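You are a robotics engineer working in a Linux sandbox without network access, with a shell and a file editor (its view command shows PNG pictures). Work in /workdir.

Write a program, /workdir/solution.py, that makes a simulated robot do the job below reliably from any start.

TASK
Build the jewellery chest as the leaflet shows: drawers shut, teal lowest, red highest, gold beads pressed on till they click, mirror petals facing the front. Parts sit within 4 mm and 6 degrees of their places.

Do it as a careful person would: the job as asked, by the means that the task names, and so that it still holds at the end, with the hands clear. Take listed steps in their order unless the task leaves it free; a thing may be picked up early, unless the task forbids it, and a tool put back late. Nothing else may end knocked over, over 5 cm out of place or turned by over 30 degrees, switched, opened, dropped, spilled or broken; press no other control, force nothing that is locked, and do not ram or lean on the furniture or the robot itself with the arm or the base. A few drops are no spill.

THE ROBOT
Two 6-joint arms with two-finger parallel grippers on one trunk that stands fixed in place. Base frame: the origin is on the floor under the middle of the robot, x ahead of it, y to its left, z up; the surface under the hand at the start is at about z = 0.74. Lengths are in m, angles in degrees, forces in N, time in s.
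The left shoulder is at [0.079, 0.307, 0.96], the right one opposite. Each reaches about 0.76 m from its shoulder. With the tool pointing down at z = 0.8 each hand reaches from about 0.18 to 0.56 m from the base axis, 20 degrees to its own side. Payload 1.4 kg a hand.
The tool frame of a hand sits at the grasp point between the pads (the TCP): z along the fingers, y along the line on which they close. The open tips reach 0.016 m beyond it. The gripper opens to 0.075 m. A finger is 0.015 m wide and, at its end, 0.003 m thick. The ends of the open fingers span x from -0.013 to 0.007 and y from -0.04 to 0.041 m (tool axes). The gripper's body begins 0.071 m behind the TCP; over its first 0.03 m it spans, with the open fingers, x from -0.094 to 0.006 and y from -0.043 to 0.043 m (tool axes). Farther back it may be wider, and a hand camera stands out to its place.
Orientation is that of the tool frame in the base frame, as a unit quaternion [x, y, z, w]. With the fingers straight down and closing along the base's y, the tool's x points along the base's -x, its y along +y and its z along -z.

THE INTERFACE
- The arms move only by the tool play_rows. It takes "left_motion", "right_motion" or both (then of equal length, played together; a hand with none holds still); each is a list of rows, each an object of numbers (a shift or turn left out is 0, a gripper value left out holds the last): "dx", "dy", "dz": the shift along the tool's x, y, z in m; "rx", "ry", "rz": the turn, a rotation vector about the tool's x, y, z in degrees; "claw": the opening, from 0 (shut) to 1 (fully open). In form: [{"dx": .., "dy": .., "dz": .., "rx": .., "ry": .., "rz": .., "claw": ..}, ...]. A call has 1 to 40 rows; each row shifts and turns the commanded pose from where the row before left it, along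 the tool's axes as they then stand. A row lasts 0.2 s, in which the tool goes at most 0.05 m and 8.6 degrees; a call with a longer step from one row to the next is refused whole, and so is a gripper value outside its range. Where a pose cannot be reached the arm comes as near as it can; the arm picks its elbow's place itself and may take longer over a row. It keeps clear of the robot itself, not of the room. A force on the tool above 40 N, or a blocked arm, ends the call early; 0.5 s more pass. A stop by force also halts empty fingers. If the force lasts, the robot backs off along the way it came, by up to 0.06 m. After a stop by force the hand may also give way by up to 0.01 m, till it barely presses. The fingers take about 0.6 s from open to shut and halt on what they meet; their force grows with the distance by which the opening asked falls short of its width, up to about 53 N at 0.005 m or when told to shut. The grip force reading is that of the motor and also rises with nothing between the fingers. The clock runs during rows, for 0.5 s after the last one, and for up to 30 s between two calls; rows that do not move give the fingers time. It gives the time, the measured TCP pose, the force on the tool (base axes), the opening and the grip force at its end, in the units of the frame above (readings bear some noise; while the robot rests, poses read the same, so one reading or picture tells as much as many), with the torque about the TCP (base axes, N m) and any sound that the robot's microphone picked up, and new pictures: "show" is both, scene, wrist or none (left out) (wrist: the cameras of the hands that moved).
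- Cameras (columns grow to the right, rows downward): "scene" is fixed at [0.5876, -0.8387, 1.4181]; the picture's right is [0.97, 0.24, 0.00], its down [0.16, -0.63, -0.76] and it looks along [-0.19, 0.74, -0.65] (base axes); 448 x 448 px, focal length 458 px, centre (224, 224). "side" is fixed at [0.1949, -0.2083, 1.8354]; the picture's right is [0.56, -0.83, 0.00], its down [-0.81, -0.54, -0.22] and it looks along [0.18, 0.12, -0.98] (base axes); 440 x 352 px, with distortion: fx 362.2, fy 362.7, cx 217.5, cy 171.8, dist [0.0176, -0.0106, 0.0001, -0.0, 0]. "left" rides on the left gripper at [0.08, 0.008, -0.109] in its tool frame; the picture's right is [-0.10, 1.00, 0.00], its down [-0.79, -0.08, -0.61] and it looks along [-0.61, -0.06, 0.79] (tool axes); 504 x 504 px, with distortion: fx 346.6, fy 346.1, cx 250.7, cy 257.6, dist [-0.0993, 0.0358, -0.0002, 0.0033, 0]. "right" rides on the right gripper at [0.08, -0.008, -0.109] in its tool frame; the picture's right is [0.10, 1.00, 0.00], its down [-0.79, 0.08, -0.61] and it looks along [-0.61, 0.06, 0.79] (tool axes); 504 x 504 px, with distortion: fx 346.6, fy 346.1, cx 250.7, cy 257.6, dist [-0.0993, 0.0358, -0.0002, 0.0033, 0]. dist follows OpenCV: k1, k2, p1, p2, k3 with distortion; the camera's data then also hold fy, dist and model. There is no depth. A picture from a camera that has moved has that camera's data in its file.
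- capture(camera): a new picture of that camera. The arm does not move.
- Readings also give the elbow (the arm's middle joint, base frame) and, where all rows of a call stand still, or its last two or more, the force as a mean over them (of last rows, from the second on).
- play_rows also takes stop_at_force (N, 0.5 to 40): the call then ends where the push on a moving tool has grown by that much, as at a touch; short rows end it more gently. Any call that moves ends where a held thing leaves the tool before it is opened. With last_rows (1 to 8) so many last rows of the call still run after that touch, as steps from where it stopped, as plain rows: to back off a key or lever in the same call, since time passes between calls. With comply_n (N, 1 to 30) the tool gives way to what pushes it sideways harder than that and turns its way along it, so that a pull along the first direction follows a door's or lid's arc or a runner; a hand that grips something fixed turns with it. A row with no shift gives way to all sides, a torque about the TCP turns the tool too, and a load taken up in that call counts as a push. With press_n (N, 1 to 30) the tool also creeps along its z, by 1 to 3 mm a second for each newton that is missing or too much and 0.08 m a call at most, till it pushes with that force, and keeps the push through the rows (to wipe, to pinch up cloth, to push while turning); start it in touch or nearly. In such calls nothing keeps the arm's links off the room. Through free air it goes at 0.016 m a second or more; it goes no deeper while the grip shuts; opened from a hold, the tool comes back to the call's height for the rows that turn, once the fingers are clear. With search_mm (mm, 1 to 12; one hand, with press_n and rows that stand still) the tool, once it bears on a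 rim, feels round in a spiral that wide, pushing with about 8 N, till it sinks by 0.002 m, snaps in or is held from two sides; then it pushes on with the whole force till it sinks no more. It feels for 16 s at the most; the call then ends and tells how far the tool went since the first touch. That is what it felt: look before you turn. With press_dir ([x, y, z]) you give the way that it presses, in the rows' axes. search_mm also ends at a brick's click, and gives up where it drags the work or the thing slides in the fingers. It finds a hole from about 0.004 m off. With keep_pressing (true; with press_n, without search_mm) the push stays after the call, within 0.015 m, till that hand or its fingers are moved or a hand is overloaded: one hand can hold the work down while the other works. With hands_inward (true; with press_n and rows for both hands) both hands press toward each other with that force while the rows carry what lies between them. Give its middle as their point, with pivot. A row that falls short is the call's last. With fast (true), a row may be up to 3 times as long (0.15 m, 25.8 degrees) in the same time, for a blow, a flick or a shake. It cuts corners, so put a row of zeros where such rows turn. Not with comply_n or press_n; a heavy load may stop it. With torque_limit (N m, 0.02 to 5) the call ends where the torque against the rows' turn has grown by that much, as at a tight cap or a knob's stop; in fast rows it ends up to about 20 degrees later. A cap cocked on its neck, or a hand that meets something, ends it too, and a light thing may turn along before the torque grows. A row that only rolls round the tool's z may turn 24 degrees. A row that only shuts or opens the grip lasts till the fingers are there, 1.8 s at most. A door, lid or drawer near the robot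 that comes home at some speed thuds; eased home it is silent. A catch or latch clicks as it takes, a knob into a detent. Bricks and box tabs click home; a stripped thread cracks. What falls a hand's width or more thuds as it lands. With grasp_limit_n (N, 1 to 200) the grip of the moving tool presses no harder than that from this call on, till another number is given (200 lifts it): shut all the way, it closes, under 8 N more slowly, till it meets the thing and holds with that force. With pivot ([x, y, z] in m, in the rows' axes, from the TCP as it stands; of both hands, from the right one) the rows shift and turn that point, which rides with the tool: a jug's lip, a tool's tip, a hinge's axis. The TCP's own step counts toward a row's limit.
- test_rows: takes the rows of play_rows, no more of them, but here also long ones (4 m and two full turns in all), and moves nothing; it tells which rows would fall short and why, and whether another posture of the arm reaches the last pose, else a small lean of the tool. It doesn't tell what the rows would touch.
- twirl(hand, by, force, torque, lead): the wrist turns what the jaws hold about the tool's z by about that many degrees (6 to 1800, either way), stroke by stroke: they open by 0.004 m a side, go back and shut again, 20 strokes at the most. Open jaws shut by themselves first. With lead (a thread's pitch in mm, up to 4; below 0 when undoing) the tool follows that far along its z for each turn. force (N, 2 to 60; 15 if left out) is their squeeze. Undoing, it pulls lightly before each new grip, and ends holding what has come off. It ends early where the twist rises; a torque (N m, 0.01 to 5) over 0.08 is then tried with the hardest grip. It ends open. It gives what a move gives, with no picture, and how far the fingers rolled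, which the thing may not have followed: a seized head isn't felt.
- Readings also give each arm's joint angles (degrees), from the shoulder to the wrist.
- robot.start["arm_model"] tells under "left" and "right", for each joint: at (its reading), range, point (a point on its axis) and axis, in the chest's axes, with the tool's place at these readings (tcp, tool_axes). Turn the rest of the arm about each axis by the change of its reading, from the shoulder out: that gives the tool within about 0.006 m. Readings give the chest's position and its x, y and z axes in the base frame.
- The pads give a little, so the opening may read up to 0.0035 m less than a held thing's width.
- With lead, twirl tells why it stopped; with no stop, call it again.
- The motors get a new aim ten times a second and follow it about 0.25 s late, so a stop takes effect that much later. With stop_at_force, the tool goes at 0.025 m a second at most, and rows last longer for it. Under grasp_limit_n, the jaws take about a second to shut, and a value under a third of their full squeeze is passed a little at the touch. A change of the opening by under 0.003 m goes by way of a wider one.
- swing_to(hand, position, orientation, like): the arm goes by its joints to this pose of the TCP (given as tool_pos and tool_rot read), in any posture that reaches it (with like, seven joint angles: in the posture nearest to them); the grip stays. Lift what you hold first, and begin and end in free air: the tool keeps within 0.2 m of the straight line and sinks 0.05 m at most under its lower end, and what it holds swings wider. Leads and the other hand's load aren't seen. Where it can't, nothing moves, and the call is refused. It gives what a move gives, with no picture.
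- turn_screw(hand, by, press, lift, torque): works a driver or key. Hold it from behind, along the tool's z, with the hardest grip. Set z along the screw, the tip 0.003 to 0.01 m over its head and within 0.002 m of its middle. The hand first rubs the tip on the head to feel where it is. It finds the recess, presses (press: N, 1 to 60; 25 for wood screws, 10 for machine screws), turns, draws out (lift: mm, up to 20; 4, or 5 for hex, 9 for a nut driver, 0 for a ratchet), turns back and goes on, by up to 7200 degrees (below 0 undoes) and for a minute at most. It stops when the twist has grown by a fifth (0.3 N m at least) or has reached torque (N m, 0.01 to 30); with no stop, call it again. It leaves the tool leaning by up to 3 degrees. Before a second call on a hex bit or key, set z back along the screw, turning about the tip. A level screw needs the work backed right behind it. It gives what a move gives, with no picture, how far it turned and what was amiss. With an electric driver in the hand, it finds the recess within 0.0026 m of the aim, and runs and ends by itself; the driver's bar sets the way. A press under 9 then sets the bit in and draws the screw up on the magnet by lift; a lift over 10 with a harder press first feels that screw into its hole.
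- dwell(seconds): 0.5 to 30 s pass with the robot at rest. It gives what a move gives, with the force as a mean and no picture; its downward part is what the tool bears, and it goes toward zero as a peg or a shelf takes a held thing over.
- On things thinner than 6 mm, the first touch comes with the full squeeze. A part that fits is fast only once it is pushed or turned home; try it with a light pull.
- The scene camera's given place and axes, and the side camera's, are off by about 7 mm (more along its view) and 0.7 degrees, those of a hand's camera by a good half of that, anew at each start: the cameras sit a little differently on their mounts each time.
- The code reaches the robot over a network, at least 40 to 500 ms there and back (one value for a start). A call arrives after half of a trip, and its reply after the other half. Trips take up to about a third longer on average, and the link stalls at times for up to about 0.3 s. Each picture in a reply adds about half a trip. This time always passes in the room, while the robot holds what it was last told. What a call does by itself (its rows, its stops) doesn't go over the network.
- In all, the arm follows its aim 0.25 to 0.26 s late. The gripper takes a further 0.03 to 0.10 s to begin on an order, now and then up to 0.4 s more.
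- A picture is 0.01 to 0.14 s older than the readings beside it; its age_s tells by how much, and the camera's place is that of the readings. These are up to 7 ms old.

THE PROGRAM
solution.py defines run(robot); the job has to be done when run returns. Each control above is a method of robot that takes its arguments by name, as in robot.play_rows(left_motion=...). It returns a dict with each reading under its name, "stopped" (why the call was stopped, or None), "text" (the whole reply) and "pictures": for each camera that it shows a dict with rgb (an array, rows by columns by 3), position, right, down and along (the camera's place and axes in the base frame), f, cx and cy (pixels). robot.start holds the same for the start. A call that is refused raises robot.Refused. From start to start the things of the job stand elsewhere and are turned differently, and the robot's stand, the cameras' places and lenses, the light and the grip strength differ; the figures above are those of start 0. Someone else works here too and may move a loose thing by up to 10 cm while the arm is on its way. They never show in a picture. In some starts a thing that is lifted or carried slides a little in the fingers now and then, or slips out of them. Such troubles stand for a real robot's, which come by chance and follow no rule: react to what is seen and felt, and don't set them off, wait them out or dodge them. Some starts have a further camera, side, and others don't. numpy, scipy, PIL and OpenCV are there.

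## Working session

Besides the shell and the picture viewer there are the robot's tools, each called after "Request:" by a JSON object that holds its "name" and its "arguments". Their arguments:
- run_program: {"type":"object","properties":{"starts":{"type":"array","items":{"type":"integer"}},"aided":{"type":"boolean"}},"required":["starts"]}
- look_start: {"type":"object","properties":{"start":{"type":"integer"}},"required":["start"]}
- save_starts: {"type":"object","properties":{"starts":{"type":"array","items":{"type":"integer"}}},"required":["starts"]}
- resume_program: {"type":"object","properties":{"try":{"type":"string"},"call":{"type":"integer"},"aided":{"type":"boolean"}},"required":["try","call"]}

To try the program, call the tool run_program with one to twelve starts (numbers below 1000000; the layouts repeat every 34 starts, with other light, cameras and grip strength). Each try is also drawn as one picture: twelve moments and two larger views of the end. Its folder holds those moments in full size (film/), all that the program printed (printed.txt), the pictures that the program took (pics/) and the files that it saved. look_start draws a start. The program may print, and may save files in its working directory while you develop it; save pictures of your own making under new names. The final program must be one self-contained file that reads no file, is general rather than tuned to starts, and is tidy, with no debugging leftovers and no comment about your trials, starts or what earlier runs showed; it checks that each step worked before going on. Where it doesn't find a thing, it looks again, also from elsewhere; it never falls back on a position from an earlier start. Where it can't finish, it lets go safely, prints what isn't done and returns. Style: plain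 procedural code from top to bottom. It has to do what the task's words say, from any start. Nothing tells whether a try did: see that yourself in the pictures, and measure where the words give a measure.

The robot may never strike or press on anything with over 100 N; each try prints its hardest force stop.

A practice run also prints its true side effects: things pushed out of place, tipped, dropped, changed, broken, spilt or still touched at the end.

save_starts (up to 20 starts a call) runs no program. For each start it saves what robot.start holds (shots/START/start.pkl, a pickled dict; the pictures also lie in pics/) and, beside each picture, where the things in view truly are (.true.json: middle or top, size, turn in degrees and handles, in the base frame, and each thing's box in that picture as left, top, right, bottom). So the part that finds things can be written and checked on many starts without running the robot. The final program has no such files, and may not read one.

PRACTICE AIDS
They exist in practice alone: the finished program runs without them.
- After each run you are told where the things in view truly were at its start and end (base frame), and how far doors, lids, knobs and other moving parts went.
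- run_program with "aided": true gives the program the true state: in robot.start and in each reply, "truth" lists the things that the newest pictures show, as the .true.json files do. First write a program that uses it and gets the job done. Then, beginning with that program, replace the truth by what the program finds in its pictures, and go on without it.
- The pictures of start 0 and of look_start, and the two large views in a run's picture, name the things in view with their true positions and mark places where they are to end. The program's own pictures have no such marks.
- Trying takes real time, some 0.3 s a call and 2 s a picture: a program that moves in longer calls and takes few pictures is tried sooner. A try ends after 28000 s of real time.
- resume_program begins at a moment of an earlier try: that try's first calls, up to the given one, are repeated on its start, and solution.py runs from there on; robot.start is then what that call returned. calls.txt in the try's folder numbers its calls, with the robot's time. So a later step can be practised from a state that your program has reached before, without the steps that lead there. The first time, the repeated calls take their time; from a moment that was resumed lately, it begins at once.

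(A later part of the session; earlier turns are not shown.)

```bash
cd /workdir; cat src/a_geom.py src/c_view.py src/g_look.py
```

```text
import numpy as np
import cv2
from scipy import ndimage
from scipy.spatial import ConvexHull
from scipy.spatial.transform import Rotation

# Lengths are in mm, angles in degrees, poses are 4 x 4 matrices.  The work frame is that of the
# project board: the origin lies on its surface under the middle of the plinth's jig, x points
# away from the robot and z up.

HANDS = ("left", "right")
OTHER = {"left": "right", "right": "left"}
X, Y, Z = np.eye(3)


# ---------------------------------------------------------------- poses (single or stacked)

def turn(vector):
    """Rotation matrix of a rotation vector."""
    vector = np.array(vector, float)
    return Rotation.from_rotvec(vector.reshape(-1, 3), degrees=True).as_matrix().reshape(vector.shape + (3,))


def turn_of(R):
    """Rotation vector of a rotation matrix."""
    return Rotation.from_matrix(R[..., :3, :3].reshape(-1, 3, 3)).as_rotvec(degrees=True).reshape(R.shape[:-2] + (3,))


def pose(position=(0, 0, 0), R=np.eye(3)):
    position = np.asarray(position, float)
    T = np.zeros(np.broadcast_shapes(position.shape[:-1], R.shape[:-2]) + (4, 4))
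    T[..., :3, :3], T[..., :3, 3], T[..., 3, 3] = R, position, 1
    return T


def inverse(T):
    return np.linalg.inv(T)


def apply(T, points):
    points = np.asarray(points, float)
    return points @ T[..., :3, :3].swapaxes(-1, -2) + (T[..., :3, 3] if T.ndim == 2 else T[..., None, :3, 3])


def shifted(T, shift):
    return pose(T[..., :3, 3] + shift, T[..., :3, :3])


def nudged(T, step):
    """T shifted by step[:3] and turned about its own origin by step[3:], in the outer axes."""
    step = np.asarray(step, float)
    return pose(T[..., :3, 3] + step[..., :3], turn(step[..., 3:]) @ T[..., :3, :3])


def difference(A, B):
    """The step that nudges B to A."""
    return np.concatenate([A[..., :3, 3] - B[..., :3, 3],
                           turn_of(A[..., :3, :3] @ B[..., :3, :3].swapaxes(-1, -2))], -1)


def length(vector):
    return np.linalg.norm(vector, axis=-1)


def unit(vector):
    return vector / length(vector)[..., None]


def cross(a, b):
    """Cross product along the last axis; much quicker than numpy's for small arrays."""
    return a[..., [1, 2, 0]] * b[..., [2, 0, 1]] - a[..., [2, 0, 1]] * b[..., [1, 2, 0]]


def hand_turn(yaw, pitch, roll=0.0):
    """Fingers down and rolled about themselves, pitched away from the robot, then turned about the vertical."""
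    yaw, pitch, roll = (np.asarray(angle)[..., None] for angle in (yaw, pitch, roll))
    return turn(Z * yaw) @ turn(-Y * pitch) @ np.diag([-1.0, 1, -1]) @ turn(Z * roll)


def hand_turns(chance, yaw, pitch, roll, count):
    """Random turns of a hand within these ranges."""
    return hand_turn(*(chance.uniform(*span, count) for span in (yaw, pitch, roll)))


def part_pose(position, yaw=0.0):
    return pose(position, turn(Z * yaw))


# ---------------------------------------------------------------- pictures

BOARD_MIDDLE, BOARD_HALF = (-48, 0), (155, 405)
GRID = 20.0
GRID_PHASE = np.array([2.0, 0.0])


def new_view(picture):
    """A picture with its lens data, and the camera's pose in the robot's frame as it is given."""
    lens = np.array([[picture["f"], 0, picture["cx"]], [0, picture.get("fy", picture["f"]), picture["cy"]], [0, 0, 1.0]])
    rgb = np.ascontiguousarray(picture["rgb"][..., :3])
    return {"rgb": rgb, "log": np.log(cv2.GaussianBlur(rgb.astype(np.float32), (0, 0), 0.7) + 12),
            "lens": lens, "dist": np.array(picture.get("dist", np.zeros(5)), float),
            "given": given_pose(picture)}


def rays_of(view, pixels):
    """Directions, in the camera's axes, in which these pixels look."""
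    if len(pixels) == 0:
        return np.zeros((0, 3))
    flat = cv2.undistortPointsIter(np.asarray(pixels, float).reshape(-1, 1, 2), view["lens"], view["dist"],
                                   None, None, (3, 20, 1e-9)).reshape(-1, 2)
    return np.c_[flat, np.ones(len(flat))]


def pixels_of(view, points, camera=None):
    """Where points of the work frame show in the picture."""
    local = apply(inverse(view["pose"] if camera is None else camera), points)
    depth = np.maximum(local[..., 2], 1.0)
    x, y = local[..., 0] / depth, local[..., 1] / depth
    (k1, k2, p1, p2, k3), lens = view["dist"], view["lens"]
    r2 = np.minimum(x * x + y * y, 2.0)
    scale = 1 + r2 * (k1 + r2 * (k2 + r2 * k3))
    return np.stack([lens[0, 0] * (x * scale + 2 * p1 * x * y + p2 * (r2 + 2 * x * x)) + lens[0, 2],
                     lens[1, 1] * (y * scale + 2 * p2 * x * y + p1 * (r2 + 2 * y * y)) + lens[1, 2]], -1)


def sample(image, pixels):
    """Interpolated values of an image at an array of pixels."""
    pixels = np.asarray(pixels, np.float32)
    flat = pixels.reshape(-1, 2)
    flat = np.pad(flat, ((0, -len(flat) % 256 or 256), (0, 0))).reshape(-1, 256, 2)
    values = cv2.remap(image, flat[..., 0], flat[..., 1], cv2.INTER_LINEAR, borderMode=cv2.BORDER_REPLICATE)
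    return values.reshape((-1,) + image.shape[2:])[:pixels.size // 2].reshape(pixels.shape[:-1] + image.shape[2:])


def in_picture(view, pixels, margin=3):
    rows, columns = view["rgb"].shape[:2]
    return ((pixels > margin) & (pixels < np.array([columns, rows]) - 1 - margin)).all(-1)


def pale_lines(view):
    """Points on thin pale lines over an even, cool ground, with the lines' normals."""
    grey = np.log(view["rgb"].astype(np.float32).mean(2) + 8)
    gx, gy, xx, xy, yy = (ndimage.gaussian_filter(grey, 1.2, order=order)
                          for order in ((0, 1), (1, 0), (0, 2), (1, 1), (2, 0)))
    half = np.hypot((xx - yy) / 2, xy)
    across, along = (xx + yy) / 2 - half, (xx + yy) / 2 + half
    angle = np.arctan2(2 * xy, xx - yy) / 2 + np.pi / 2
    nx, ny = np.cos(angle), np.sin(angle)
    offset = -(gx * nx + gy * ny) / np.minimum(across, -1e-6)
    crest = (across < -0.008) & (np.abs(along) < -0.35 * across) & (np.abs(offset) * np.maximum(abs(nx), abs(ny)) <= 0.5)
    rows, columns = np.nonzero(crest)
    normals = np.c_[nx[crest], ny[crest]]
    pixels = np.c_[columns, rows] + offset[crest][:, None] * normals
    one, middle, two = (sample(view["log"], pixels + side * normals) for side in (-3.5, 0, 3.5))
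    ground = (one + two) / 2
    contrast = (middle - ground).mean(1)
    good = (in_picture(view, pixels, 4) & (np.abs(one - two).max(1) < 0.09) & (contrast > 0.025) & (contrast < 0.5)
            & (ground[:, 0] - ground[:, 2] < 0.25))
    return pixels[good], normals[good]


def grid_fit(view, pixels, normals, guess, spread):
    """The camera's pose from the board's grid, up to whole squares, and its weight matrix.

    spread tells how far off the guess may be in mm and degrees.  Gives None without enough grid."""
    if len(pixels) < 80:
        return None
    rays = rays_of(view, pixels)
    planes = unit(cross(rays, rays_of(view, pixels + normals[:, ::-1] * [-1, 1])))
    R, centre = guess[:3, :3], guess[:3, 3].copy()
    for width in np.geomspace(max(0.04, np.radians(3 * spread[1])), 0.03, 10):
        outer = planes @ R.T
        across = (np.abs(outer[:, 1]) > np.abs(outer[:, 0])).astype(int)
        miss, A = outer[np.arange(len(outer)), 1 - across], cross(outer, np.eye(3)[1 - across])
        trust, prior = (1 + (miss / width) ** 2) ** -2, 100 / spread[1] ** 4
        pull = prior * np.radians(turn_of(R @ guess[:3, :3].T))
        R = turn(-np.degrees(np.linalg.solve(A.T @ (A * trust[:, None]) + prior * np.eye(3), A.T @ (trust * miss) + pull))) @ R
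    outer = rays @ R.T
    keep = (np.abs(miss) < 0.12) & (outer[:, 2] < -0.15 * length(outer))
    rays, across, slopes = rays[keep], across[keep], outer[keep, :2] / -outer[keep, 2:]
    if len(rays) < 80:
        return None
    apart = length(slopes[::len(rays) // 40, None] - slopes) * centre[2]
    apart = apart[np.minimum(*[((apart < 45) & (across == k)).sum(1) for k in (0, 1)]).argmax()]
    heights = centre[2] + np.arange(-3 * spread[0], 3 * spread[0] + 0.1, 0.5)
    waves = np.stack([np.exp(2j * np.pi / GRID * heights[:, None] * slopes[(apart < 60) & (across == k), k]).sum(1)
                      for k in (0, 1)], 1)
    best = np.abs(waves).sum(1).argmax()
    place = GRID_PHASE - np.angle(waves[best]) * GRID / (2 * np.pi)
    centre = np.r_[place + GRID * np.round((centre[:2] - place) / GRID), heights[best]]
    each, phase, direction = np.arange(len(rays)), GRID_PHASE[across], np.eye(3)[1 - across]
    for reach, width in zip((60, 60, 80, 110, 150, 200, 280, 900, 900, 900), (6, 4, 4, 3, 3, 3, 3, 2, 1.5, 1.5)):
        outer = rays @ R.T
        hit = centre[across] - centre[2] * outer[each, across] / outer[:, 2]
        to_line = np.zeros_like(outer)
        to_line[each, across], to_line[:, 2] = np.round((hit - phase) / GRID) * GRID + phase - centre[across], -centre[2]
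        plane = cross(to_line, direction)
        scale = view["lens"][0, 0] / length((plane @ R)[:, :2])
        miss = (plane * outer).sum(1) * scale
        A = np.c_[cross(outer, direction), np.radians(cross(outer, plane))] * scale[:, None]
        trust = np.clip(1 - (miss / width) ** 2, 0, 1) ** 2 * (apart < reach)
        H = A.T @ (A * trust[:, None])
        step = -np.linalg.solve(H + np.diag([0.02] * 3 + [1.0] * 3), A.T @ (trust * miss))
        centre, R = centre + step[:3], turn(step[3:]) @ R
    hits = np.abs(miss) < 0.8
    if hits.mean() < 0.75 or min((hits & (across == k)).sum() for k in (0, 1)) < 30:
        return None
    return pose(centre, R), H


# ---------------------------------------------------------------- looking

LOCAL_DOUBT = np.diag([0.8, 0.8, 0.5, 0.1, 0.1, 0.15]) ** 2


def add_tones(world, view, ground):
    """How like each of the kit's colours each pixel is, judged against the colour of the board."""
    if ground is not None:
        world[view["camera"] + " ground"] = ground
    tone = view["log"] - world.get(view["camera"] + " ground", np.median(view["log"], (0, 1))).astype(np.float32)
    light, warm, green = tone.mean(2), tone[..., 0] - tone[..., 2], tone[..., 1] - tone[..., ::2].mean(2)
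    plain = ramp(np.abs(green - 0.03), 0.17, 0.11)
    card, grey = plain * ramp(warm, 0.28, 0.42), plain * ramp(light + 2.5 * warm, 0.12, 0.32) * ramp(warm, 0.42, 0.28)
    mottle = cv2.medianBlur(np.abs(light - cv2.GaussianBlur(light, (0, 0), 2)), 5)
    view["like"] = {"card": card, "marble": grey, "faced": card + grey,
                    "mirror": np.maximum(grey, plain * ramp(warm, 0.42, 0.28) * ramp(cv2.blur(mottle, (7, 7)), 0.025, 0.045)),
                    "white": ramp(light, 0.15, 0.4) * ramp(warm, 0.5, 0.35),
                    "gold": ramp(warm, 0.65, 0.82) * ramp(green, 0.08, 0.17),
                    "teal": ramp(green - warm, 0.18, 0.32) * ramp(green, 0.05, 0.11),
                    "purple": ramp(green, -0.09, -0.18) * ramp(warm, 0.35, 0.2),
                    "red": ramp(green, -0.1, -0.2) * ramp(warm, 0.25, 0.4)}


def ramp(values, low, high):
    return np.clip((values - low) / (high - low), 0, 1)


def silhouette(view, bodies):
    """A picture that is 1 where the bodies show."""
    image = np.zeros(view["rgb"].shape[:2], np.float32)
    for shape, T in bodies:
        for piece in shape["pieces"]:
            corners = apply(T, piece)
            if ((corners - view["pose"][:3, 3]) @ view["pose"][:3, 2]).min() > 5:
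                outline = cv2.convexHull(np.rint(8 * pixels_of(view, corners).clip(-3000, 3000)).astype(np.int32))
                cv2.fillConvexPoly(image, outline, 1, shift=3)
    return image


def on_board(view, pixels, margin):
    """Where these pixels' rays meet the plane of the board, and whether that is on the board."""
    rays, eye = rays_of(view, pixels) @ view["pose"][:3, :3].T, view["pose"][:3, 3]
    spots = eye + rays * eye[2] / np.maximum(-rays[:, 2:], 0.01)
    return spots, (np.abs(spots[:, :2] - BOARD_MIDDLE) - margin < BOARD_HALF).all(1)


def whole_squares(view, spread):
    """The shift of the camera by whole squares that puts the plinth and its jig where they show."""
    white, wood = view["like"]["white"], view["like"]["card"]
    plinth, jig = (SHAPES[name]["faces"][SHAPES[name]["faces"][:, 1, 2] > 0.9, 0] for name in ("plinth", "jig"))
    around = np.array([[x, y, 0] for x in range(-95, 100, 6) for y in range(-100, 101, 6) if abs(x + 3) > 78 or abs(y) > 80], float)
    reach = np.arange(-np.ceil(3 * spread / GRID), np.ceil(3 * spread / GRID) + 1) * GRID
    shifts = np.array([[x, y, 0] for x in reach for y in reach])
    free = 1 - silhouette(view, view["hand"])
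    scores = np.zeros(len(shifts))
    for points, image in ((plinth, white), (jig[np.abs(jig[:, 1]) < 80], wood), (around, 1 - np.maximum(white, wood))):
        pixels = pixels_of(view, points - shifts[:, None])
        seen = in_picture(view, pixels) * sample(free, pixels)
        scores += (seen * (2 * sample(image, pixels) - 1)).mean(1)
    second, best = np.argsort(scores)[-2:]
    return shifts[best] if scores[best] > 0.8 and scores[best] > scores[second] + 0.3 else None


def place_view(world, view, T):
    """Takes T for the camera's pose, and with that for the pose of its hand."""
    arm = world["arms"][view["camera"]]
    arm["local"] = T @ inverse(true_camera(arm, arm["q"])[0])
    view.update(pose=T, hand=hand_bodies(tool_at(arm), arm["gap"])[:3])


def screens_in(world, view, but=()):
    return view["hand"] + arm_bodies(world["arms"][OTHER[view["camera"]]]) + part_bodies(world, but)


def look(world, hand):
    """A picture from this hand, placed by the board's grid; what that shows corrects the arm's model."""
    arm = world["arms"][hand]
    view = new_view(world["robot"].capture(camera=hand)["pictures"][hand])
    camera, A = true_camera(arm, arm["q"])
    view.update(camera=hand, placed=False, doubt=A @ arm["doubt"] @ A.T + LOCAL_DOUBT)
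    place_view(world, view, arm["local"] @ camera)
    spread = np.sqrt(np.diag(view["doubt"]))
    pixels, normals = pale_lines(view)
    spots, keep = on_board(view, pixels, 2 * spread[:2])
    keep[keep] = ~hidden(spots[keep], view["pose"][:3, 3], screens_in(world, view) if spread[:2].max() < 10 else view["hand"], 1.0)
    pixels, normals = pixels[keep], normals[keep]
    found = grid_fit(view, pixels, normals, view["pose"], (max(2, spread[2]), max(0.4, spread[3:].max())))
    add_tones(world, view, np.median(sample(view["log"], pixels + 3.5 * normals), 0) if found else None)
    if found and spread[:2].max() > 4:
        place_view(world, view, found[0])
        shift = whole_squares(view, spread[:2].max())
        found = None if shift is None else (shifted(found[0], shift), found[1])
        place_view(world, view, camera)
    if found:
        seen, weight = found[0], found[1] / 4 + 1e-6 * np.eye(6)
        view["miss"] = miss = difference(seen, camera)
        if miss @ np.linalg.solve(np.linalg.inv(weight) + view["doubt"], miss) < 120:
            arm["sightings"].append((arm["q"], seen, np.linalg.inv(np.linalg.inv(weight) + LOCAL_DOUBT)))
            learn_errors(arm)
            view.update(placed=True, doubt=np.linalg.inv(weight + np.linalg.inv(view["doubt"])))
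            place_view(world, view, nudged(camera, view["doubt"] @ weight @ miss))
    return view


def viewpoint(world, hand, targets, heading=None, steep=55, distance=190, but=(), wanted=22, athwart=np.zeros(3), along=None):
    """Joint angles from which this hand's camera sees each group of points, as nearly as wished.

    It may be wished to look athwart one direction and along another, either way."""
    arm, targets = world["arms"][hand], np.array(targets, float, ndmin=3)
    middle, base = targets.mean((0, 1)), true_base(arm)[:3, 3]
    natural = np.degrees(np.arctan2(middle[1] - base[1], middle[0] - base[0]))
    azimuth, elevation, far, aside, above = world["chance"].uniform((-110, 0, 0, -25, 0), (110, 88, 0.8, 25, 26), (6000, 5)).T
    azimuth, towards = natural + azimuth, (turn((natural + azimuth)[:, None] * Z) @ turn(elevation[:, None] * Y))[..., 0]
    tools = pose(R=hand_turn(azimuth + aside, 52 + above - elevation))
    eyes = middle - distance * np.exp(far)[:, None] * towards
    tools = shifted(tools, eyes - (tools @ arm["camera"])[:, :3, 3])
    q, seen = joints_to(arm, tools), apply(inverse(tools @ arm["camera"])[:, None], targets)
    across, down = np.moveaxis(seen[..., :2] / seen[..., 2:], -1, 0)
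    in_view = (np.abs(across) < np.where(down < -0.13, 0.68, 0.24)) & (down > -0.68) & (down < 0.4)
    cost = (abs(azimuth - (natural if heading is None else heading)) / 40 + abs(elevation - steep) / 25 + 4 * far + abs(above - 14) / 30
            + 6 * (towards @ athwart) ** 2 + np.maximum(12 - joint_margin(arm, q), 0) / 8)
    if along is not None:
        cost += 8 * np.maximum(0.7 - np.abs(towards @ along), 0)
    least = cost + 10 * (1 - in_view.mean(2)).sum(1)
    usable = np.nonzero(joint_margin(arm, q) > 2)[0]
    usable, screens = usable[np.argsort(least[usable])][:3000], part_bodies(world, but) + arm_bodies(world["arms"][OTHER[hand]])
    best = np.inf, None
    for batch in np.split(usable, range(100, len(usable), 100)):
        if len(batch) == 0 or least[batch[0]] > best[0] - 3 * len(targets):
            break
        for i in batch[free_room(world, hand, q[batch], 75, enough=wanted + 5, stride=7) > wanted + 2][:30]:
            shows = in_view[i] & ~hidden(targets.reshape(-1, 3), eyes[i], screens, -0.5).reshape(in_view[i].shape)
            total = cost[i] + 10 * (1 - shows.mean(1)).sum()
            if total < best[0] and free_room(world, hand, q[[i]], 75)[0] > wanted:
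                best = total, q[i]
    return best[1]


def outline_near(world, names, spot):
    """Some points on these parts' edges, mostly near the spot."""
    points = np.vstack([apply(pose_of(world, name), world["parts"][name]["shape"]["edges"][:, 0]) for name in names])
    near = np.exp(-length(points - spot) / 30)
    return world["chance"].choice(points, 30, p=near / near.sum())


def look_at(world, hand, targets, **wishes):
    goal = viewpoint(world, hand, targets, **wishes)
    return look(world, hand) if goal is not None and travel(world, hand, goal, claw=75) else None
```

```bash
cd /workdir; cat src/f_move.py src/h_fit.py
```

```text
# ---------------------------------------------------------------- the state of the work

def new_world(robot):
    """A part's pose is in the work frame, or in the tool frame of the hand that holds it.

    A part that is "known" is kept clear of; it is "sure" once it has been seen there."""
    world = {"robot": robot, "chance": np.random.default_rng(0), "snapped": False, "watcher": None,
             "arms": {hand: new_arm(robot.start, hand) for hand in HANDS},
             "parts": {name: {"kind": kind, "shape": SHAPES[kind], "pose": part_pose(place, yaw), "holder": None,
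                              "known": name in LAYOUT, "sure": name in ("jig", "plinth"), "fallen": False, "tried": []}
                       for name, (kind, place, yaw) in {**LAYOUT, **STREWN}.items()}}
    note(world, robot.start)
    for arm in world["arms"].values():
        arm.update(aim=arm["q"], stray=True, bias=np.zeros(6), local=np.eye(4), board=pose((500, 0, 748)))
    return world


def note(world, reply):
    world["reply"] = reply
    on, off = (reply.get("text", "").rfind(sound) for sound in ("snap", "pop"))
    if on != off:
        world["snapped"] = on > off
    for hand, arm in world["arms"].items():
        arm["q"], arm["gap"] = joints_for(arm["foot"], read_pose(reply, hand)), 1000 * reply[hand + "_finger_gap"]
    return reply


def tool_at(arm, q=None):
    """The tool's true pose in the work frame at joint angles as read, by default the present ones."""
    q = arm["q"] if q is None else q
    return forward(arm["local"] @ true_base(arm), q + bend_of(arm, q))[0]


def joints_to(arm, T):
    """The joint readings at which the tool truly is at T."""
    q = joints_for(arm["local"] @ true_base(arm), T)
    return q - bend_of(arm, q - bend_of(arm, q))


def joint_margin(arm, q):
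    """Degrees to the nearest joint limit, by the readings or truly, or to a wrist too near the first axis."""
    margins = [np.minimum(each - LIMITS[:, 0], LIMITS[:, 1] - each).min(-1) for each in (q, q + bend_of(arm, q))]
    return np.min(margins + [(reach_of(q) - 110) / 5], 0)


def pose_of(world, name):
    part = world["parts"][name]
    return part["pose"] if part["holder"] is None else tool_at(world["arms"][part["holder"]]) @ part["pose"]


def held_by(world, hand):
    return [name for name, part in world["parts"].items() if part["holder"] == hand]


def part_bodies(world, but=()):
    return [(part["shape"], pose_of(world, name)) for name, part in world["parts"].items() if part["known"] and name not in but]


def between_arms(world):
    return np.mean([true_base(arm)[:3, 3] for arm in world["arms"].values()], 0)


def obstacles(world, but=()):
    return [(TABLE, np.eye(4)), (TRUNK, pose(between_arms(world)))] + part_bodies(world, but)


def hand_bodies(T, gap):
    return [(PALM, T)] + [(FINGERS[side], T @ pose(Y * side * gap / 2)) for side in (-1, 1)] + [(MOUNT, T)]


def arm_bodies(arm, q=None, gap=None, as_read=False):
    q = arm["q"] if q is None else q
    tool, links = forward(arm["foot"], q) if as_read else forward(arm["local"] @ true_base(arm), q + bend_of(arm, q))
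    return hand_bodies(tool, arm["gap"] if gap is None else gap) + [(FOREARM, links[..., 2, :, :]), (WRIST, links[..., 3, :, :])]


def skin_of(bodies, stride=1):
    return np.concatenate([apply(T, shape["skin"][::stride]) for shape, T in bodies], -2)


def guarded(arm, q, enough, stride):
    """How far these postures are from where the robot's own guard, going by the readings, keeps the hand off its trunk."""
    tool, trunk = forward(arm["foot"], q)[0], [(TRUNK, pose(arm["foot"][:3, 3] * (1, 0, 1)))]
    return np.min([clearance(apply(tool, shape["skin"][::2 * stride]), trunk, enough + margin).min(-1) - margin
                   for shape, margin in ((PALM, 18), (MOUNT, 8))], 0)


def room(arm, q, gap, bodies, load=(), enough=30, stride=1):
    """How clear of the bodies the arm and its load stay, for each of these postures; a stride makes it a quick guess."""
    own = arm_bodies(arm, q, gap)
    tool, corners = own[0][1], np.vstack([apply(T, shape["corners"]) for shape, T in bodies])[::stride]
    spare = [clearance(skin_of(own + [(shape, tool @ T) for shape, T in load], stride), bodies, enough).min(-1),
             clearance(apply(inverse(tool), corners), hand_bodies(np.eye(4), gap) + list(load), enough).min(-1)]
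    return np.min(spare + [guarded(arm, q, enough, stride) for shape, _ in bodies if shape is TRUNK], 0)


def leeway(arm, q, other, other_q, enough=30, stride=1):
    """How far these postures are from where the robot's own guard, going by the readings, parts the arms."""
    own, others = arm_bodies(arm, q, as_read=True), arm_bodies(other, other_q, as_read=True)
    return np.minimum(clearance(skin_of(own, stride), others[4:], enough + 15).min(-1),
                      clearance(skin_of(own[4:], stride), others[:3], enough + 15).min(-1)) - 15


def free_room(world, hand, q, gap, **fineness):
    """How clear of everything, the other arm included, this arm and what it holds stay."""
    arm, other, held = world["arms"][hand], world["arms"][OTHER[hand]], held_by(world, hand)
    load = [(world["parts"][name]["shape"], world["parts"][name]["pose"]) for name in held]
    return np.min([room(arm, q, gap, obstacles(world, held) + arm_bodies(other), load, **fineness),
                   leeway(arm, q, other, other["q"], **fineness), reach_of(q) - 100], 0)


# ---------------------------------------------------------------- moving

# By this much each joint's command has to lead before the joint follows.  An arm's "aim" is its
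# command in joint angles, and its "bias" the lead that it needs besides, against its weight.
FRICTION = np.array([0.2, 0.5, 0.6, 0.6, 0.4, 0.4])


def paced(arm, corners, speed):
    """Joint angles row by row along a path in joint space, easing in and out; speed in mm a row, for all legs or for each."""
    dense = np.vstack([np.linspace(a, b, 12, endpoint=False) for a, b in zip(corners[:-1], corners[1:])] + [corners[-1]])
    poses = forward(arm["foot"], dense)[0]
    steps = difference(poses[1:], poses[:-1])
    spans = np.maximum(length(steps[:, :3]), 5.5 * length(steps[:, 3:])).reshape(-1, 12)
    rows = np.r_[0, np.cumsum(spans / np.reshape(speed, (-1, 1)) + 1e-9)]
    count = int(np.ceil(rows[-1])) + (2 if rows[-1] > 2 else 0)
    shares = np.cumsum(np.minimum(np.minimum(np.arange(count), np.arange(count)[::-1]) + 1, 3))
    return np.stack([np.interp(shares / shares[-1] * rows[-1], rows, column) for column in dense.T], 1)


def play(world, hand, aims, claw=None, **options):
    """Commands these joint angles, one a row.  Tells whether all rows were played."""
    arm = world["arms"][hand]
    for first in range(0, len(aims), 40):
        chunk = np.array(aims[first:first + 40])
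        poses = forward(arm["foot"], np.vstack([arm["aim"], chunk]))[0]
        rows = [dict(zip(("dx", "dy", "dz", "rx", "ry", "rz"), map(float, np.r_[step[:3, 3] / 1000, turn_of(step)])))
                for step in inverse(poses[:-1]) @ poses[1:]]
        if claw is not None:
            rows[0]["claw"] = float(np.clip(claw / 75, 0, 1))
        try:
            reply = note(world, world["robot"].play_rows(**{hand + "_motion": rows}, **options))
        except world["robot"].Refused:
            return False
        if reply["stopped"] or "short by" in reply["text"]:
            arm["aim"], arm["stray"] = arm["q"] + (0 if "measured one" in reply["text"] else arm["bias"]), True
            return False
        arm["aim"] = chunk[-1]
    return True


def set_claw(world, hand, gap):
    play(world, hand, [world["arms"][hand]["aim"]] * 3, gap)


def resync(world, hand):
    """Sets the commanded pose anew to where the hand is; for free air only."""
    arm = world["arms"][hand]
    T = forward(arm["foot"], arm["q"])[0]
    try:
        reply = world["robot"].swing_to(hand=hand, position=(T[:3, 3] / 1000).tolist(), like=world["reply"][hand + "_joint angles"],
                                        orientation=Rotation.from_matrix(T[:3, :3]).as_quat().tolist())
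    except world["robot"].Refused:
        return
    arm["aim"], arm["stray"] = arm["q"], False
    note(world, reply)


def glide(world, hand, T, speed=10):
    """Moves the tool straight to T, leading each joint by its friction."""
    arm = world["arms"][hand]
    way = joints_to(arm, nudged(tool_at(arm), np.linspace(0, 1, 7)[:, None] * difference(T, tool_at(arm))))
    lead = arm["bias"] + FRICTION * np.clip(np.diff(way, axis=0) / 0.02, -1, 1)
    return play(world, hand, paced(arm, np.vstack([arm["aim"], way[0] + lead[0], way[1:] + lead]), speed))


def stroke(world, hand, T, way, back, beyond=0.0):
    """Draws back from T and comes forward along the way, so that each joint stops from a known side."""
    arm = world["arms"][hand]
    start, end = joints_to(arm, shifted(T, np.outer([-back, beyond], way)))
    lead = FRICTION * np.where(end - start > -0.02, 1, -1)
    drawn = paced(arm, np.array([arm["aim"], start + arm["bias"] - 1.8 * lead]), 14)
    forth = np.linspace(start, end, 2 + int((back + beyond) / 6)) + arm["bias"] + lead
    return play(world, hand, np.vstack([drawn, drawn[-1], forth]))


def arrive(world, hand, T, way, back, within):
    """Strokes up to T until the tool stops that near it, learning the arm's bias meanwhile.  Backs off if blocked."""
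    arm = world["arms"][hand]
    bias = arm["bias"]
    for gain, blocked in ((1.0, 15), (0.7, 7), (0.6, 6), (0.5, 6), (0.5, 6)):
        if not stroke(world, hand, T, way, back):
            return False
        miss = difference(tool_at(arm), T)
        if length(miss[:3]) > blocked:
            arm["bias"] = 0.7 * bias
            glide(world, hand, shifted(tool_at(arm), -back * way))
            return False
        close = length(miss[:3]) < within and length(miss[3:]) < 0.8
        arm["bias"] = arm["bias"] + (0.5 if close else gain) * np.clip(joints_to(arm, T) - arm["q"], -2, 2)
        if close:
            break
    return length(miss[:3]) < 2 * within + 1


def within_limits(q):
    return np.clip(q, LIMITS[:, 0] + 5, LIMITS[:, 1] - 5)


def way_out(world, hand, q, gap):
    """Postures that lead from this one, in short steps, away from what is near."""
    arm, way, spare = world["arms"][hand], [q], free_room(world, hand, q[None], gap, enough=70, stride=2)[0]
    while spare < 55 and len(way) < 8:
        shifts = max(20, 0.8 * spare) * unit(world["chance"].normal(size=(30, 3)) + 0.3 * Z)
        tried = within_limits(joints_to(arm, shifted(tool_at(arm, way[-1]), shifts)))
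        found = free_room(world, hand, tried, gap, enough=70, stride=3)
        best = np.argmax(found + 0.15 * shifts[:, 2])
        if found[best] < spare - 3:
            break
        way, spare = way + [tried[best]], found[best]
    return np.array(way)


def detour(world, hand, ends, gap):
    """Corners of a way between two postures that keeps well clear of things."""
    out, back = (way_out(world, hand, q, gap) for q in ends)
    sizes = np.linspace(0, 40, 36)
    swerves = sizes[:, None] * (world["chance"].normal(size=(36, 6)) * (0.3, 0.5, 0.6, 0.6, 0.3, 0.3) + (0, -0.8, 0.2, 0.4, 0, 0))
    middles = within_limits(np.linspace(out[-1], back[-1], 6)[[1, 4], None] + swerves)
    ways = np.vstack([np.linspace(out[-1], middles[0], 6)[1:], np.linspace(*middles, 10)[1:-1], np.linspace(middles[1], back[-1], 6)[:-1]])
    best = np.argmax(free_room(world, hand, ways, gap, enough=55, stride=7).min(0) - sizes / 3)
    return np.vstack([out, middles[:, best], back[::-1]])


def travel(world, hand, goal, claw=None):
    """Takes the arm through free air to these joint angles, the more slowly the nearer it comes to things."""
    arm = world["arms"][hand]
    gap, ends = max(arm["gap"], claw or 0), np.array([arm["q"], goal])
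    for wanted, growth in ((45, 0.3), (30, 0.15), (25, 0.1), (18, 0.05), (12, 0.03), (10, 0.02), (8, 0.01), (8, 0.01)):
        way = np.vstack([ends[0], paced(arm, ends if wanted > 40 else detour(world, hand, ends, gap), 14)])
        spare = free_room(world, hand, way, gap, enough=75, stride=2)
        from_ends = length(tool_at(arm, way)[:, None, :3, 3] - tool_at(arm, ends)[:, :3, 3])
        at_ends = spare[[0, -1]] - np.clip(0.35 * spare[[0, -1]], 1.5, 6)
        if (spare > np.minimum(wanted, (at_ends + growth * from_ends).min(1))).all():
            break
    else:
        return False
    if arm["stray"] and spare[0] > 15:
        resync(world, hand)
    arm["local"] = np.eye(4)
    speed = np.clip(ndimage.minimum_filter1d(spare, 3)[1:] / 1.7 - 2, 6, 42)
    rows = paced(arm, np.vstack([arm["aim"], way[1:] + arm["bias"]]), speed)
    return play(world, hand, np.vstack([rows, rows[-1]]), claw)


def park(world, hand):
    rest = np.array([20 if hand == "left" else -20, -15, 0, 75, 0, 0.0])
    return np.abs(world["arms"][hand]["q"] - rest).max() < 4 or travel(world, hand, rest)


def make_way(world, hand, postures):
    """Parks the other arm unless it is well out of this one's way to the postures."""
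    arm, other = world["arms"][hand], world["arms"][OTHER[hand]]
    way = np.vstack([np.linspace(arm["q"], postures[0], 9), postures])
    load = [(world["parts"][name]["shape"], world["parts"][name]["pose"]) for name in held_by(world, hand)]
    spare = np.minimum(room(arm, way, 75, arm_bodies(other), load, 50, 2), leeway(arm, way, other, other["q"], 50, 2))
    return (spare[:3].min() > spare[0] - 3 and spare[3:].min() > 45) or park(world, OTHER[hand])


# ---------------------------------------------------------------- fitting shapes to pictures

# A pose's score is the share of its edges on contrast, plus this much for the right colours
# next to them, less this much for each squared standard deviation from where it was expected.
COLOUR_WEIGHT, DOUBT_WEIGHT = 0.5, 0.005


def strength(change):
    """The size of a change in the logarithms of red, green and blue; that of hue counts more."""
    light = change.mean(-1)
    return np.sqrt(light ** 2 + 3 * ((change - light[..., None]) ** 2).sum(-1))


def edge_evidence(view, shape, T, pivot, screens, steps):
    """For each point on the shape's visible edges: how a nudge about the pivot moves it across the
    edge, and at the given steps (pixels) across, the picture's contrast and how well the colours next to it fit."""
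    eye, edges = view["pose"][:3, 3], shape["edges"] @ T[:3, :3].T
    points = edges[:, 0] + T[:3, 3]
    facing = (edges[:, 2:] * unit(eye - points)[:, None]).sum(2) > 0.02
    use = (facing[:, 0] != facing[:, 1]) | (facing.all(1) & ((edges[:, 2] * edges[:, 3]).sum(1) < 0.65))
    use &= in_picture(view, pixels_of(view, points), 5) & ((points - eye) @ view["pose"][:3, 2] > 25)
    use[use] = ~(hidden(points[use], eye, [(shape, T)], -0.2) | hidden(points[use], eye, screens, 1.2))
    points, edges, facing, colours = points[use], edges[use], facing[use], shape["edge colours"][use]
    pixels = pixels_of(view, points)
    slopes = np.stack([pixels_of(view, points + 0.1 * axis) - pixels for axis in (X, Y, Z)], 2) / 0.1
    along = (slopes @ edges[:, 1, :, None])[..., 0]
    long_enough = length(along) > 0.25 * np.abs(slopes).max((1, 2))
    along = unit(along + 1e-9)
    across = along[:, ::-1] * [-1, 1]
    by_shift = (across[:, None] @ slopes)[:, 0]
    A = np.c_[by_shift, np.radians(cross(points - pivot, by_shift))]
    line = pixels[:, None] + steps[:, None] * across[:, None]
    tones = np.array([[sample(view["log"], line + (a * across + b * along)[:, None]) for b in (-2, 0, 2)] for a in (-0.7, 0.7)])
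    contrast = np.maximum(strength((tones[1] - tones[0]).mean(0)) - 0.25 * strength((tones[:, 2] - tones[:, 0]).mean(0)), 0)
    fitting = np.zeros_like(contrast)
    for k in (0, 1):
        inward = (unit(cross(cross(edges[:, 3 - k], edges[:, 2 + k]), edges[:, 2 + k])) * by_shift).sum(1)
        inside, outside = (line + (offset[:, None] * across)[:, None] for offset in (np.clip(2 * inward, -2, 2), -2 * np.sign(inward)))
        for colour in set(colours[:, k]) & set(view.get("like", ())):
            rows = (colours[:, k] == colour) & facing[:, k]
            within, beyond = (sample(view["like"][colour], spots[rows]) for spots in (inside, outside))
            fitting[rows] += np.where(facing[rows, 1 - k, None], within / 2, within - beyond / 2)
    return A[long_enough], contrast[long_enough], fitting[long_enough], pixels[long_enough]


def crests(contrast):
    """Contrast scaled to 0 .. 1 where it peaks across the edge, 0 elsewhere."""
    return (contrast >= ndimage.maximum_filter1d(contrast, 5, axis=1)) * contrast ** 2 / (contrast ** 2 + 0.05 ** 2)


def shares_of(A, doubt):
    """Weights of the edge points: more for those that alone tell of some nudge."""
    pull = (A @ np.linalg.solve(np.eye(6) + doubt @ A.T @ A * 5 / len(A), doubt) * A).sum(1)
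    pull = 1 + np.minimum(pull / pull.mean(), 6)
    return pull / pull.sum()


def rough_steps(A, contrast, fitting, steps, doubt, offset, width):
    """Distinct nudges with high scores, the best first, by a random search that narrows from `width` pixels to one.

    The offset is the nudge already made."""
    chance, peaks, shares = np.random.default_rng(0), crests(contrast), shares_of(A, doubt)
    values, vectors = np.linalg.eigh(doubt)
    root, pitch = vectors * np.sqrt(np.maximum(values, 1e-9)), steps[1] - steps[0]
    A, centre, best = A @ root, np.linalg.solve(root, offset), np.zeros((1, 6))
    for blur in np.geomspace(width, 1, 2 + int(2.3 * np.log(width))):
        span, pull = 1.5 * blur / pitch, A * np.sqrt(shares)[:, None]
        kernel = -(np.arange(-int(span), int(span) + 1) / (span + 0.1)) ** 2
        table = ndimage.grey_dilation(peaks, structure=kernel[None], mode="nearest") + COLOUR_WEIGHT * fitting
        spread = np.linalg.cholesky(np.linalg.inv(np.eye(6) + pull.T @ pull / (1.2 * blur) ** 2))
        if blur == width and not offset.any():
            spread = 1.2 * np.eye(6)
        tried = np.vstack([best, best[chance.integers(len(best), size=1500)] + chance.normal(size=(1500, 6)) @ spread.T])
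        index = np.clip(((tried @ A.T - steps[0]) / pitch + 0.5).astype(int), 0, len(steps) - 1)
        scores = table[np.arange(len(A)), index] @ shares - DOUBT_WEIGHT * ((tried + centre) ** 2).sum(1)
        tried, best = tried[np.argsort(-scores)[:300]], []
        while len(tried) and len(best) < 30:
            best.append(tried[0])
            tried = tried[length((tried - tried[0]) @ pull.T) > (blur / 2 if blur > 1.01 else 2)]
        best = np.array(best)
    return best @ root.T


def settle(evidence, guess, T, doubt, views):
    """From a rough pose to the nearest good one: its score, the pose, and the share of its edges that show."""
    wide, near = np.arange(-14, 14, 0.7), np.arange(-4, 4.1, 0.5)
    for width in (None, 2, 1.5, 1.2):
        A, contrast, fitting = evidence(T, near if width else wide)
        if len(A) < 12:
            return -np.inf, guess, 0.0
        if width is None:
            T = nudged(T, rough_steps(A, contrast, fitting, wide, doubt, difference(T, guess), 2.3)[0])
            continue
        peaks, rows = crests(contrast), np.arange(len(A))
        index = (peaks * np.sqrt(contrast) * np.exp(-0.5 * (near / width) ** 2))[:, 1:-1].argmax(1) + 1
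        before, peak, after = (contrast[rows, index + k] for k in (-1, 0, 1))
        miss = near[index] + 0.5 * np.clip(0.5 * (after - before) / np.maximum(2 * peak - before - after, 1e-6), -1, 1)
        step, offset, peaks = np.zeros(6), difference(T, guess), peaks[rows, index]
        for _ in range(3):
            trust = peaks / (1 + ((miss - A @ step) / (0.5 * width)) ** 2) ** 2 * min(1, 20 * views / len(A)) / 0.5 ** 2
            H = A.T @ (A * trust[:, None])
            step = np.linalg.solve(np.eye(6) + doubt @ H, doubt @ (A.T @ (trust * miss) + H @ offset)) - offset
        T = nudged(T, step)
    shares, miss, offset = shares_of(A, doubt), miss - A @ step, difference(T, guess)
    score = shares @ (peaks * np.maximum(1 - (miss / 2) ** 2, 0) + COLOUR_WEIGHT * fitting[:, len(near) // 2])
    return score - DOUBT_WEIGHT * offset @ np.linalg.pinv(doubt) @ offset, T, shares @ ((np.abs(miss) < 1.2) & (peaks > 0.3))


def fit_bodies(sights, bodies, doubt):
    """Moves the (shape, pose) bodies as one, within the doubt about the first, till their edges meet the pictures'.

    sights are (view, screening bodies) pairs.  Gives the first body's pose, and the share of the edges that show there."""
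    def evidence(T, steps):
        moved = [(shape, T @ inverse(guess) @ each) for shape, each in bodies]
        found = [edge_evidence(view, *body, T[:3, 3], screens + moved[:i] + moved[i + 1:], steps)
                 for view, screens in sights for i, body in enumerate(moved)]
        return [np.vstack(column) for column in zip(*found)][:3]

    guess = bodies[0][1]
    A = evidence(guess, np.zeros(1))[0]
    if len(A) < 12:
        return guess, 0.0
    spread = np.sqrt((A @ doubt * A).sum(1))
    reach = np.clip(4 + 3 * spread.max(), 6, 80)
    steps = np.arange(-reach, reach, 0.7)
    rough = rough_steps(*evidence(guess, steps), steps, doubt, np.zeros(6), max(1.5, 0.45 * spread.mean()))
    return max((settle(evidence, guess, nudged(guess, step), doubt, len(sights)) for step in rough[:3]), key=lambda each: each[0])[1:]
```

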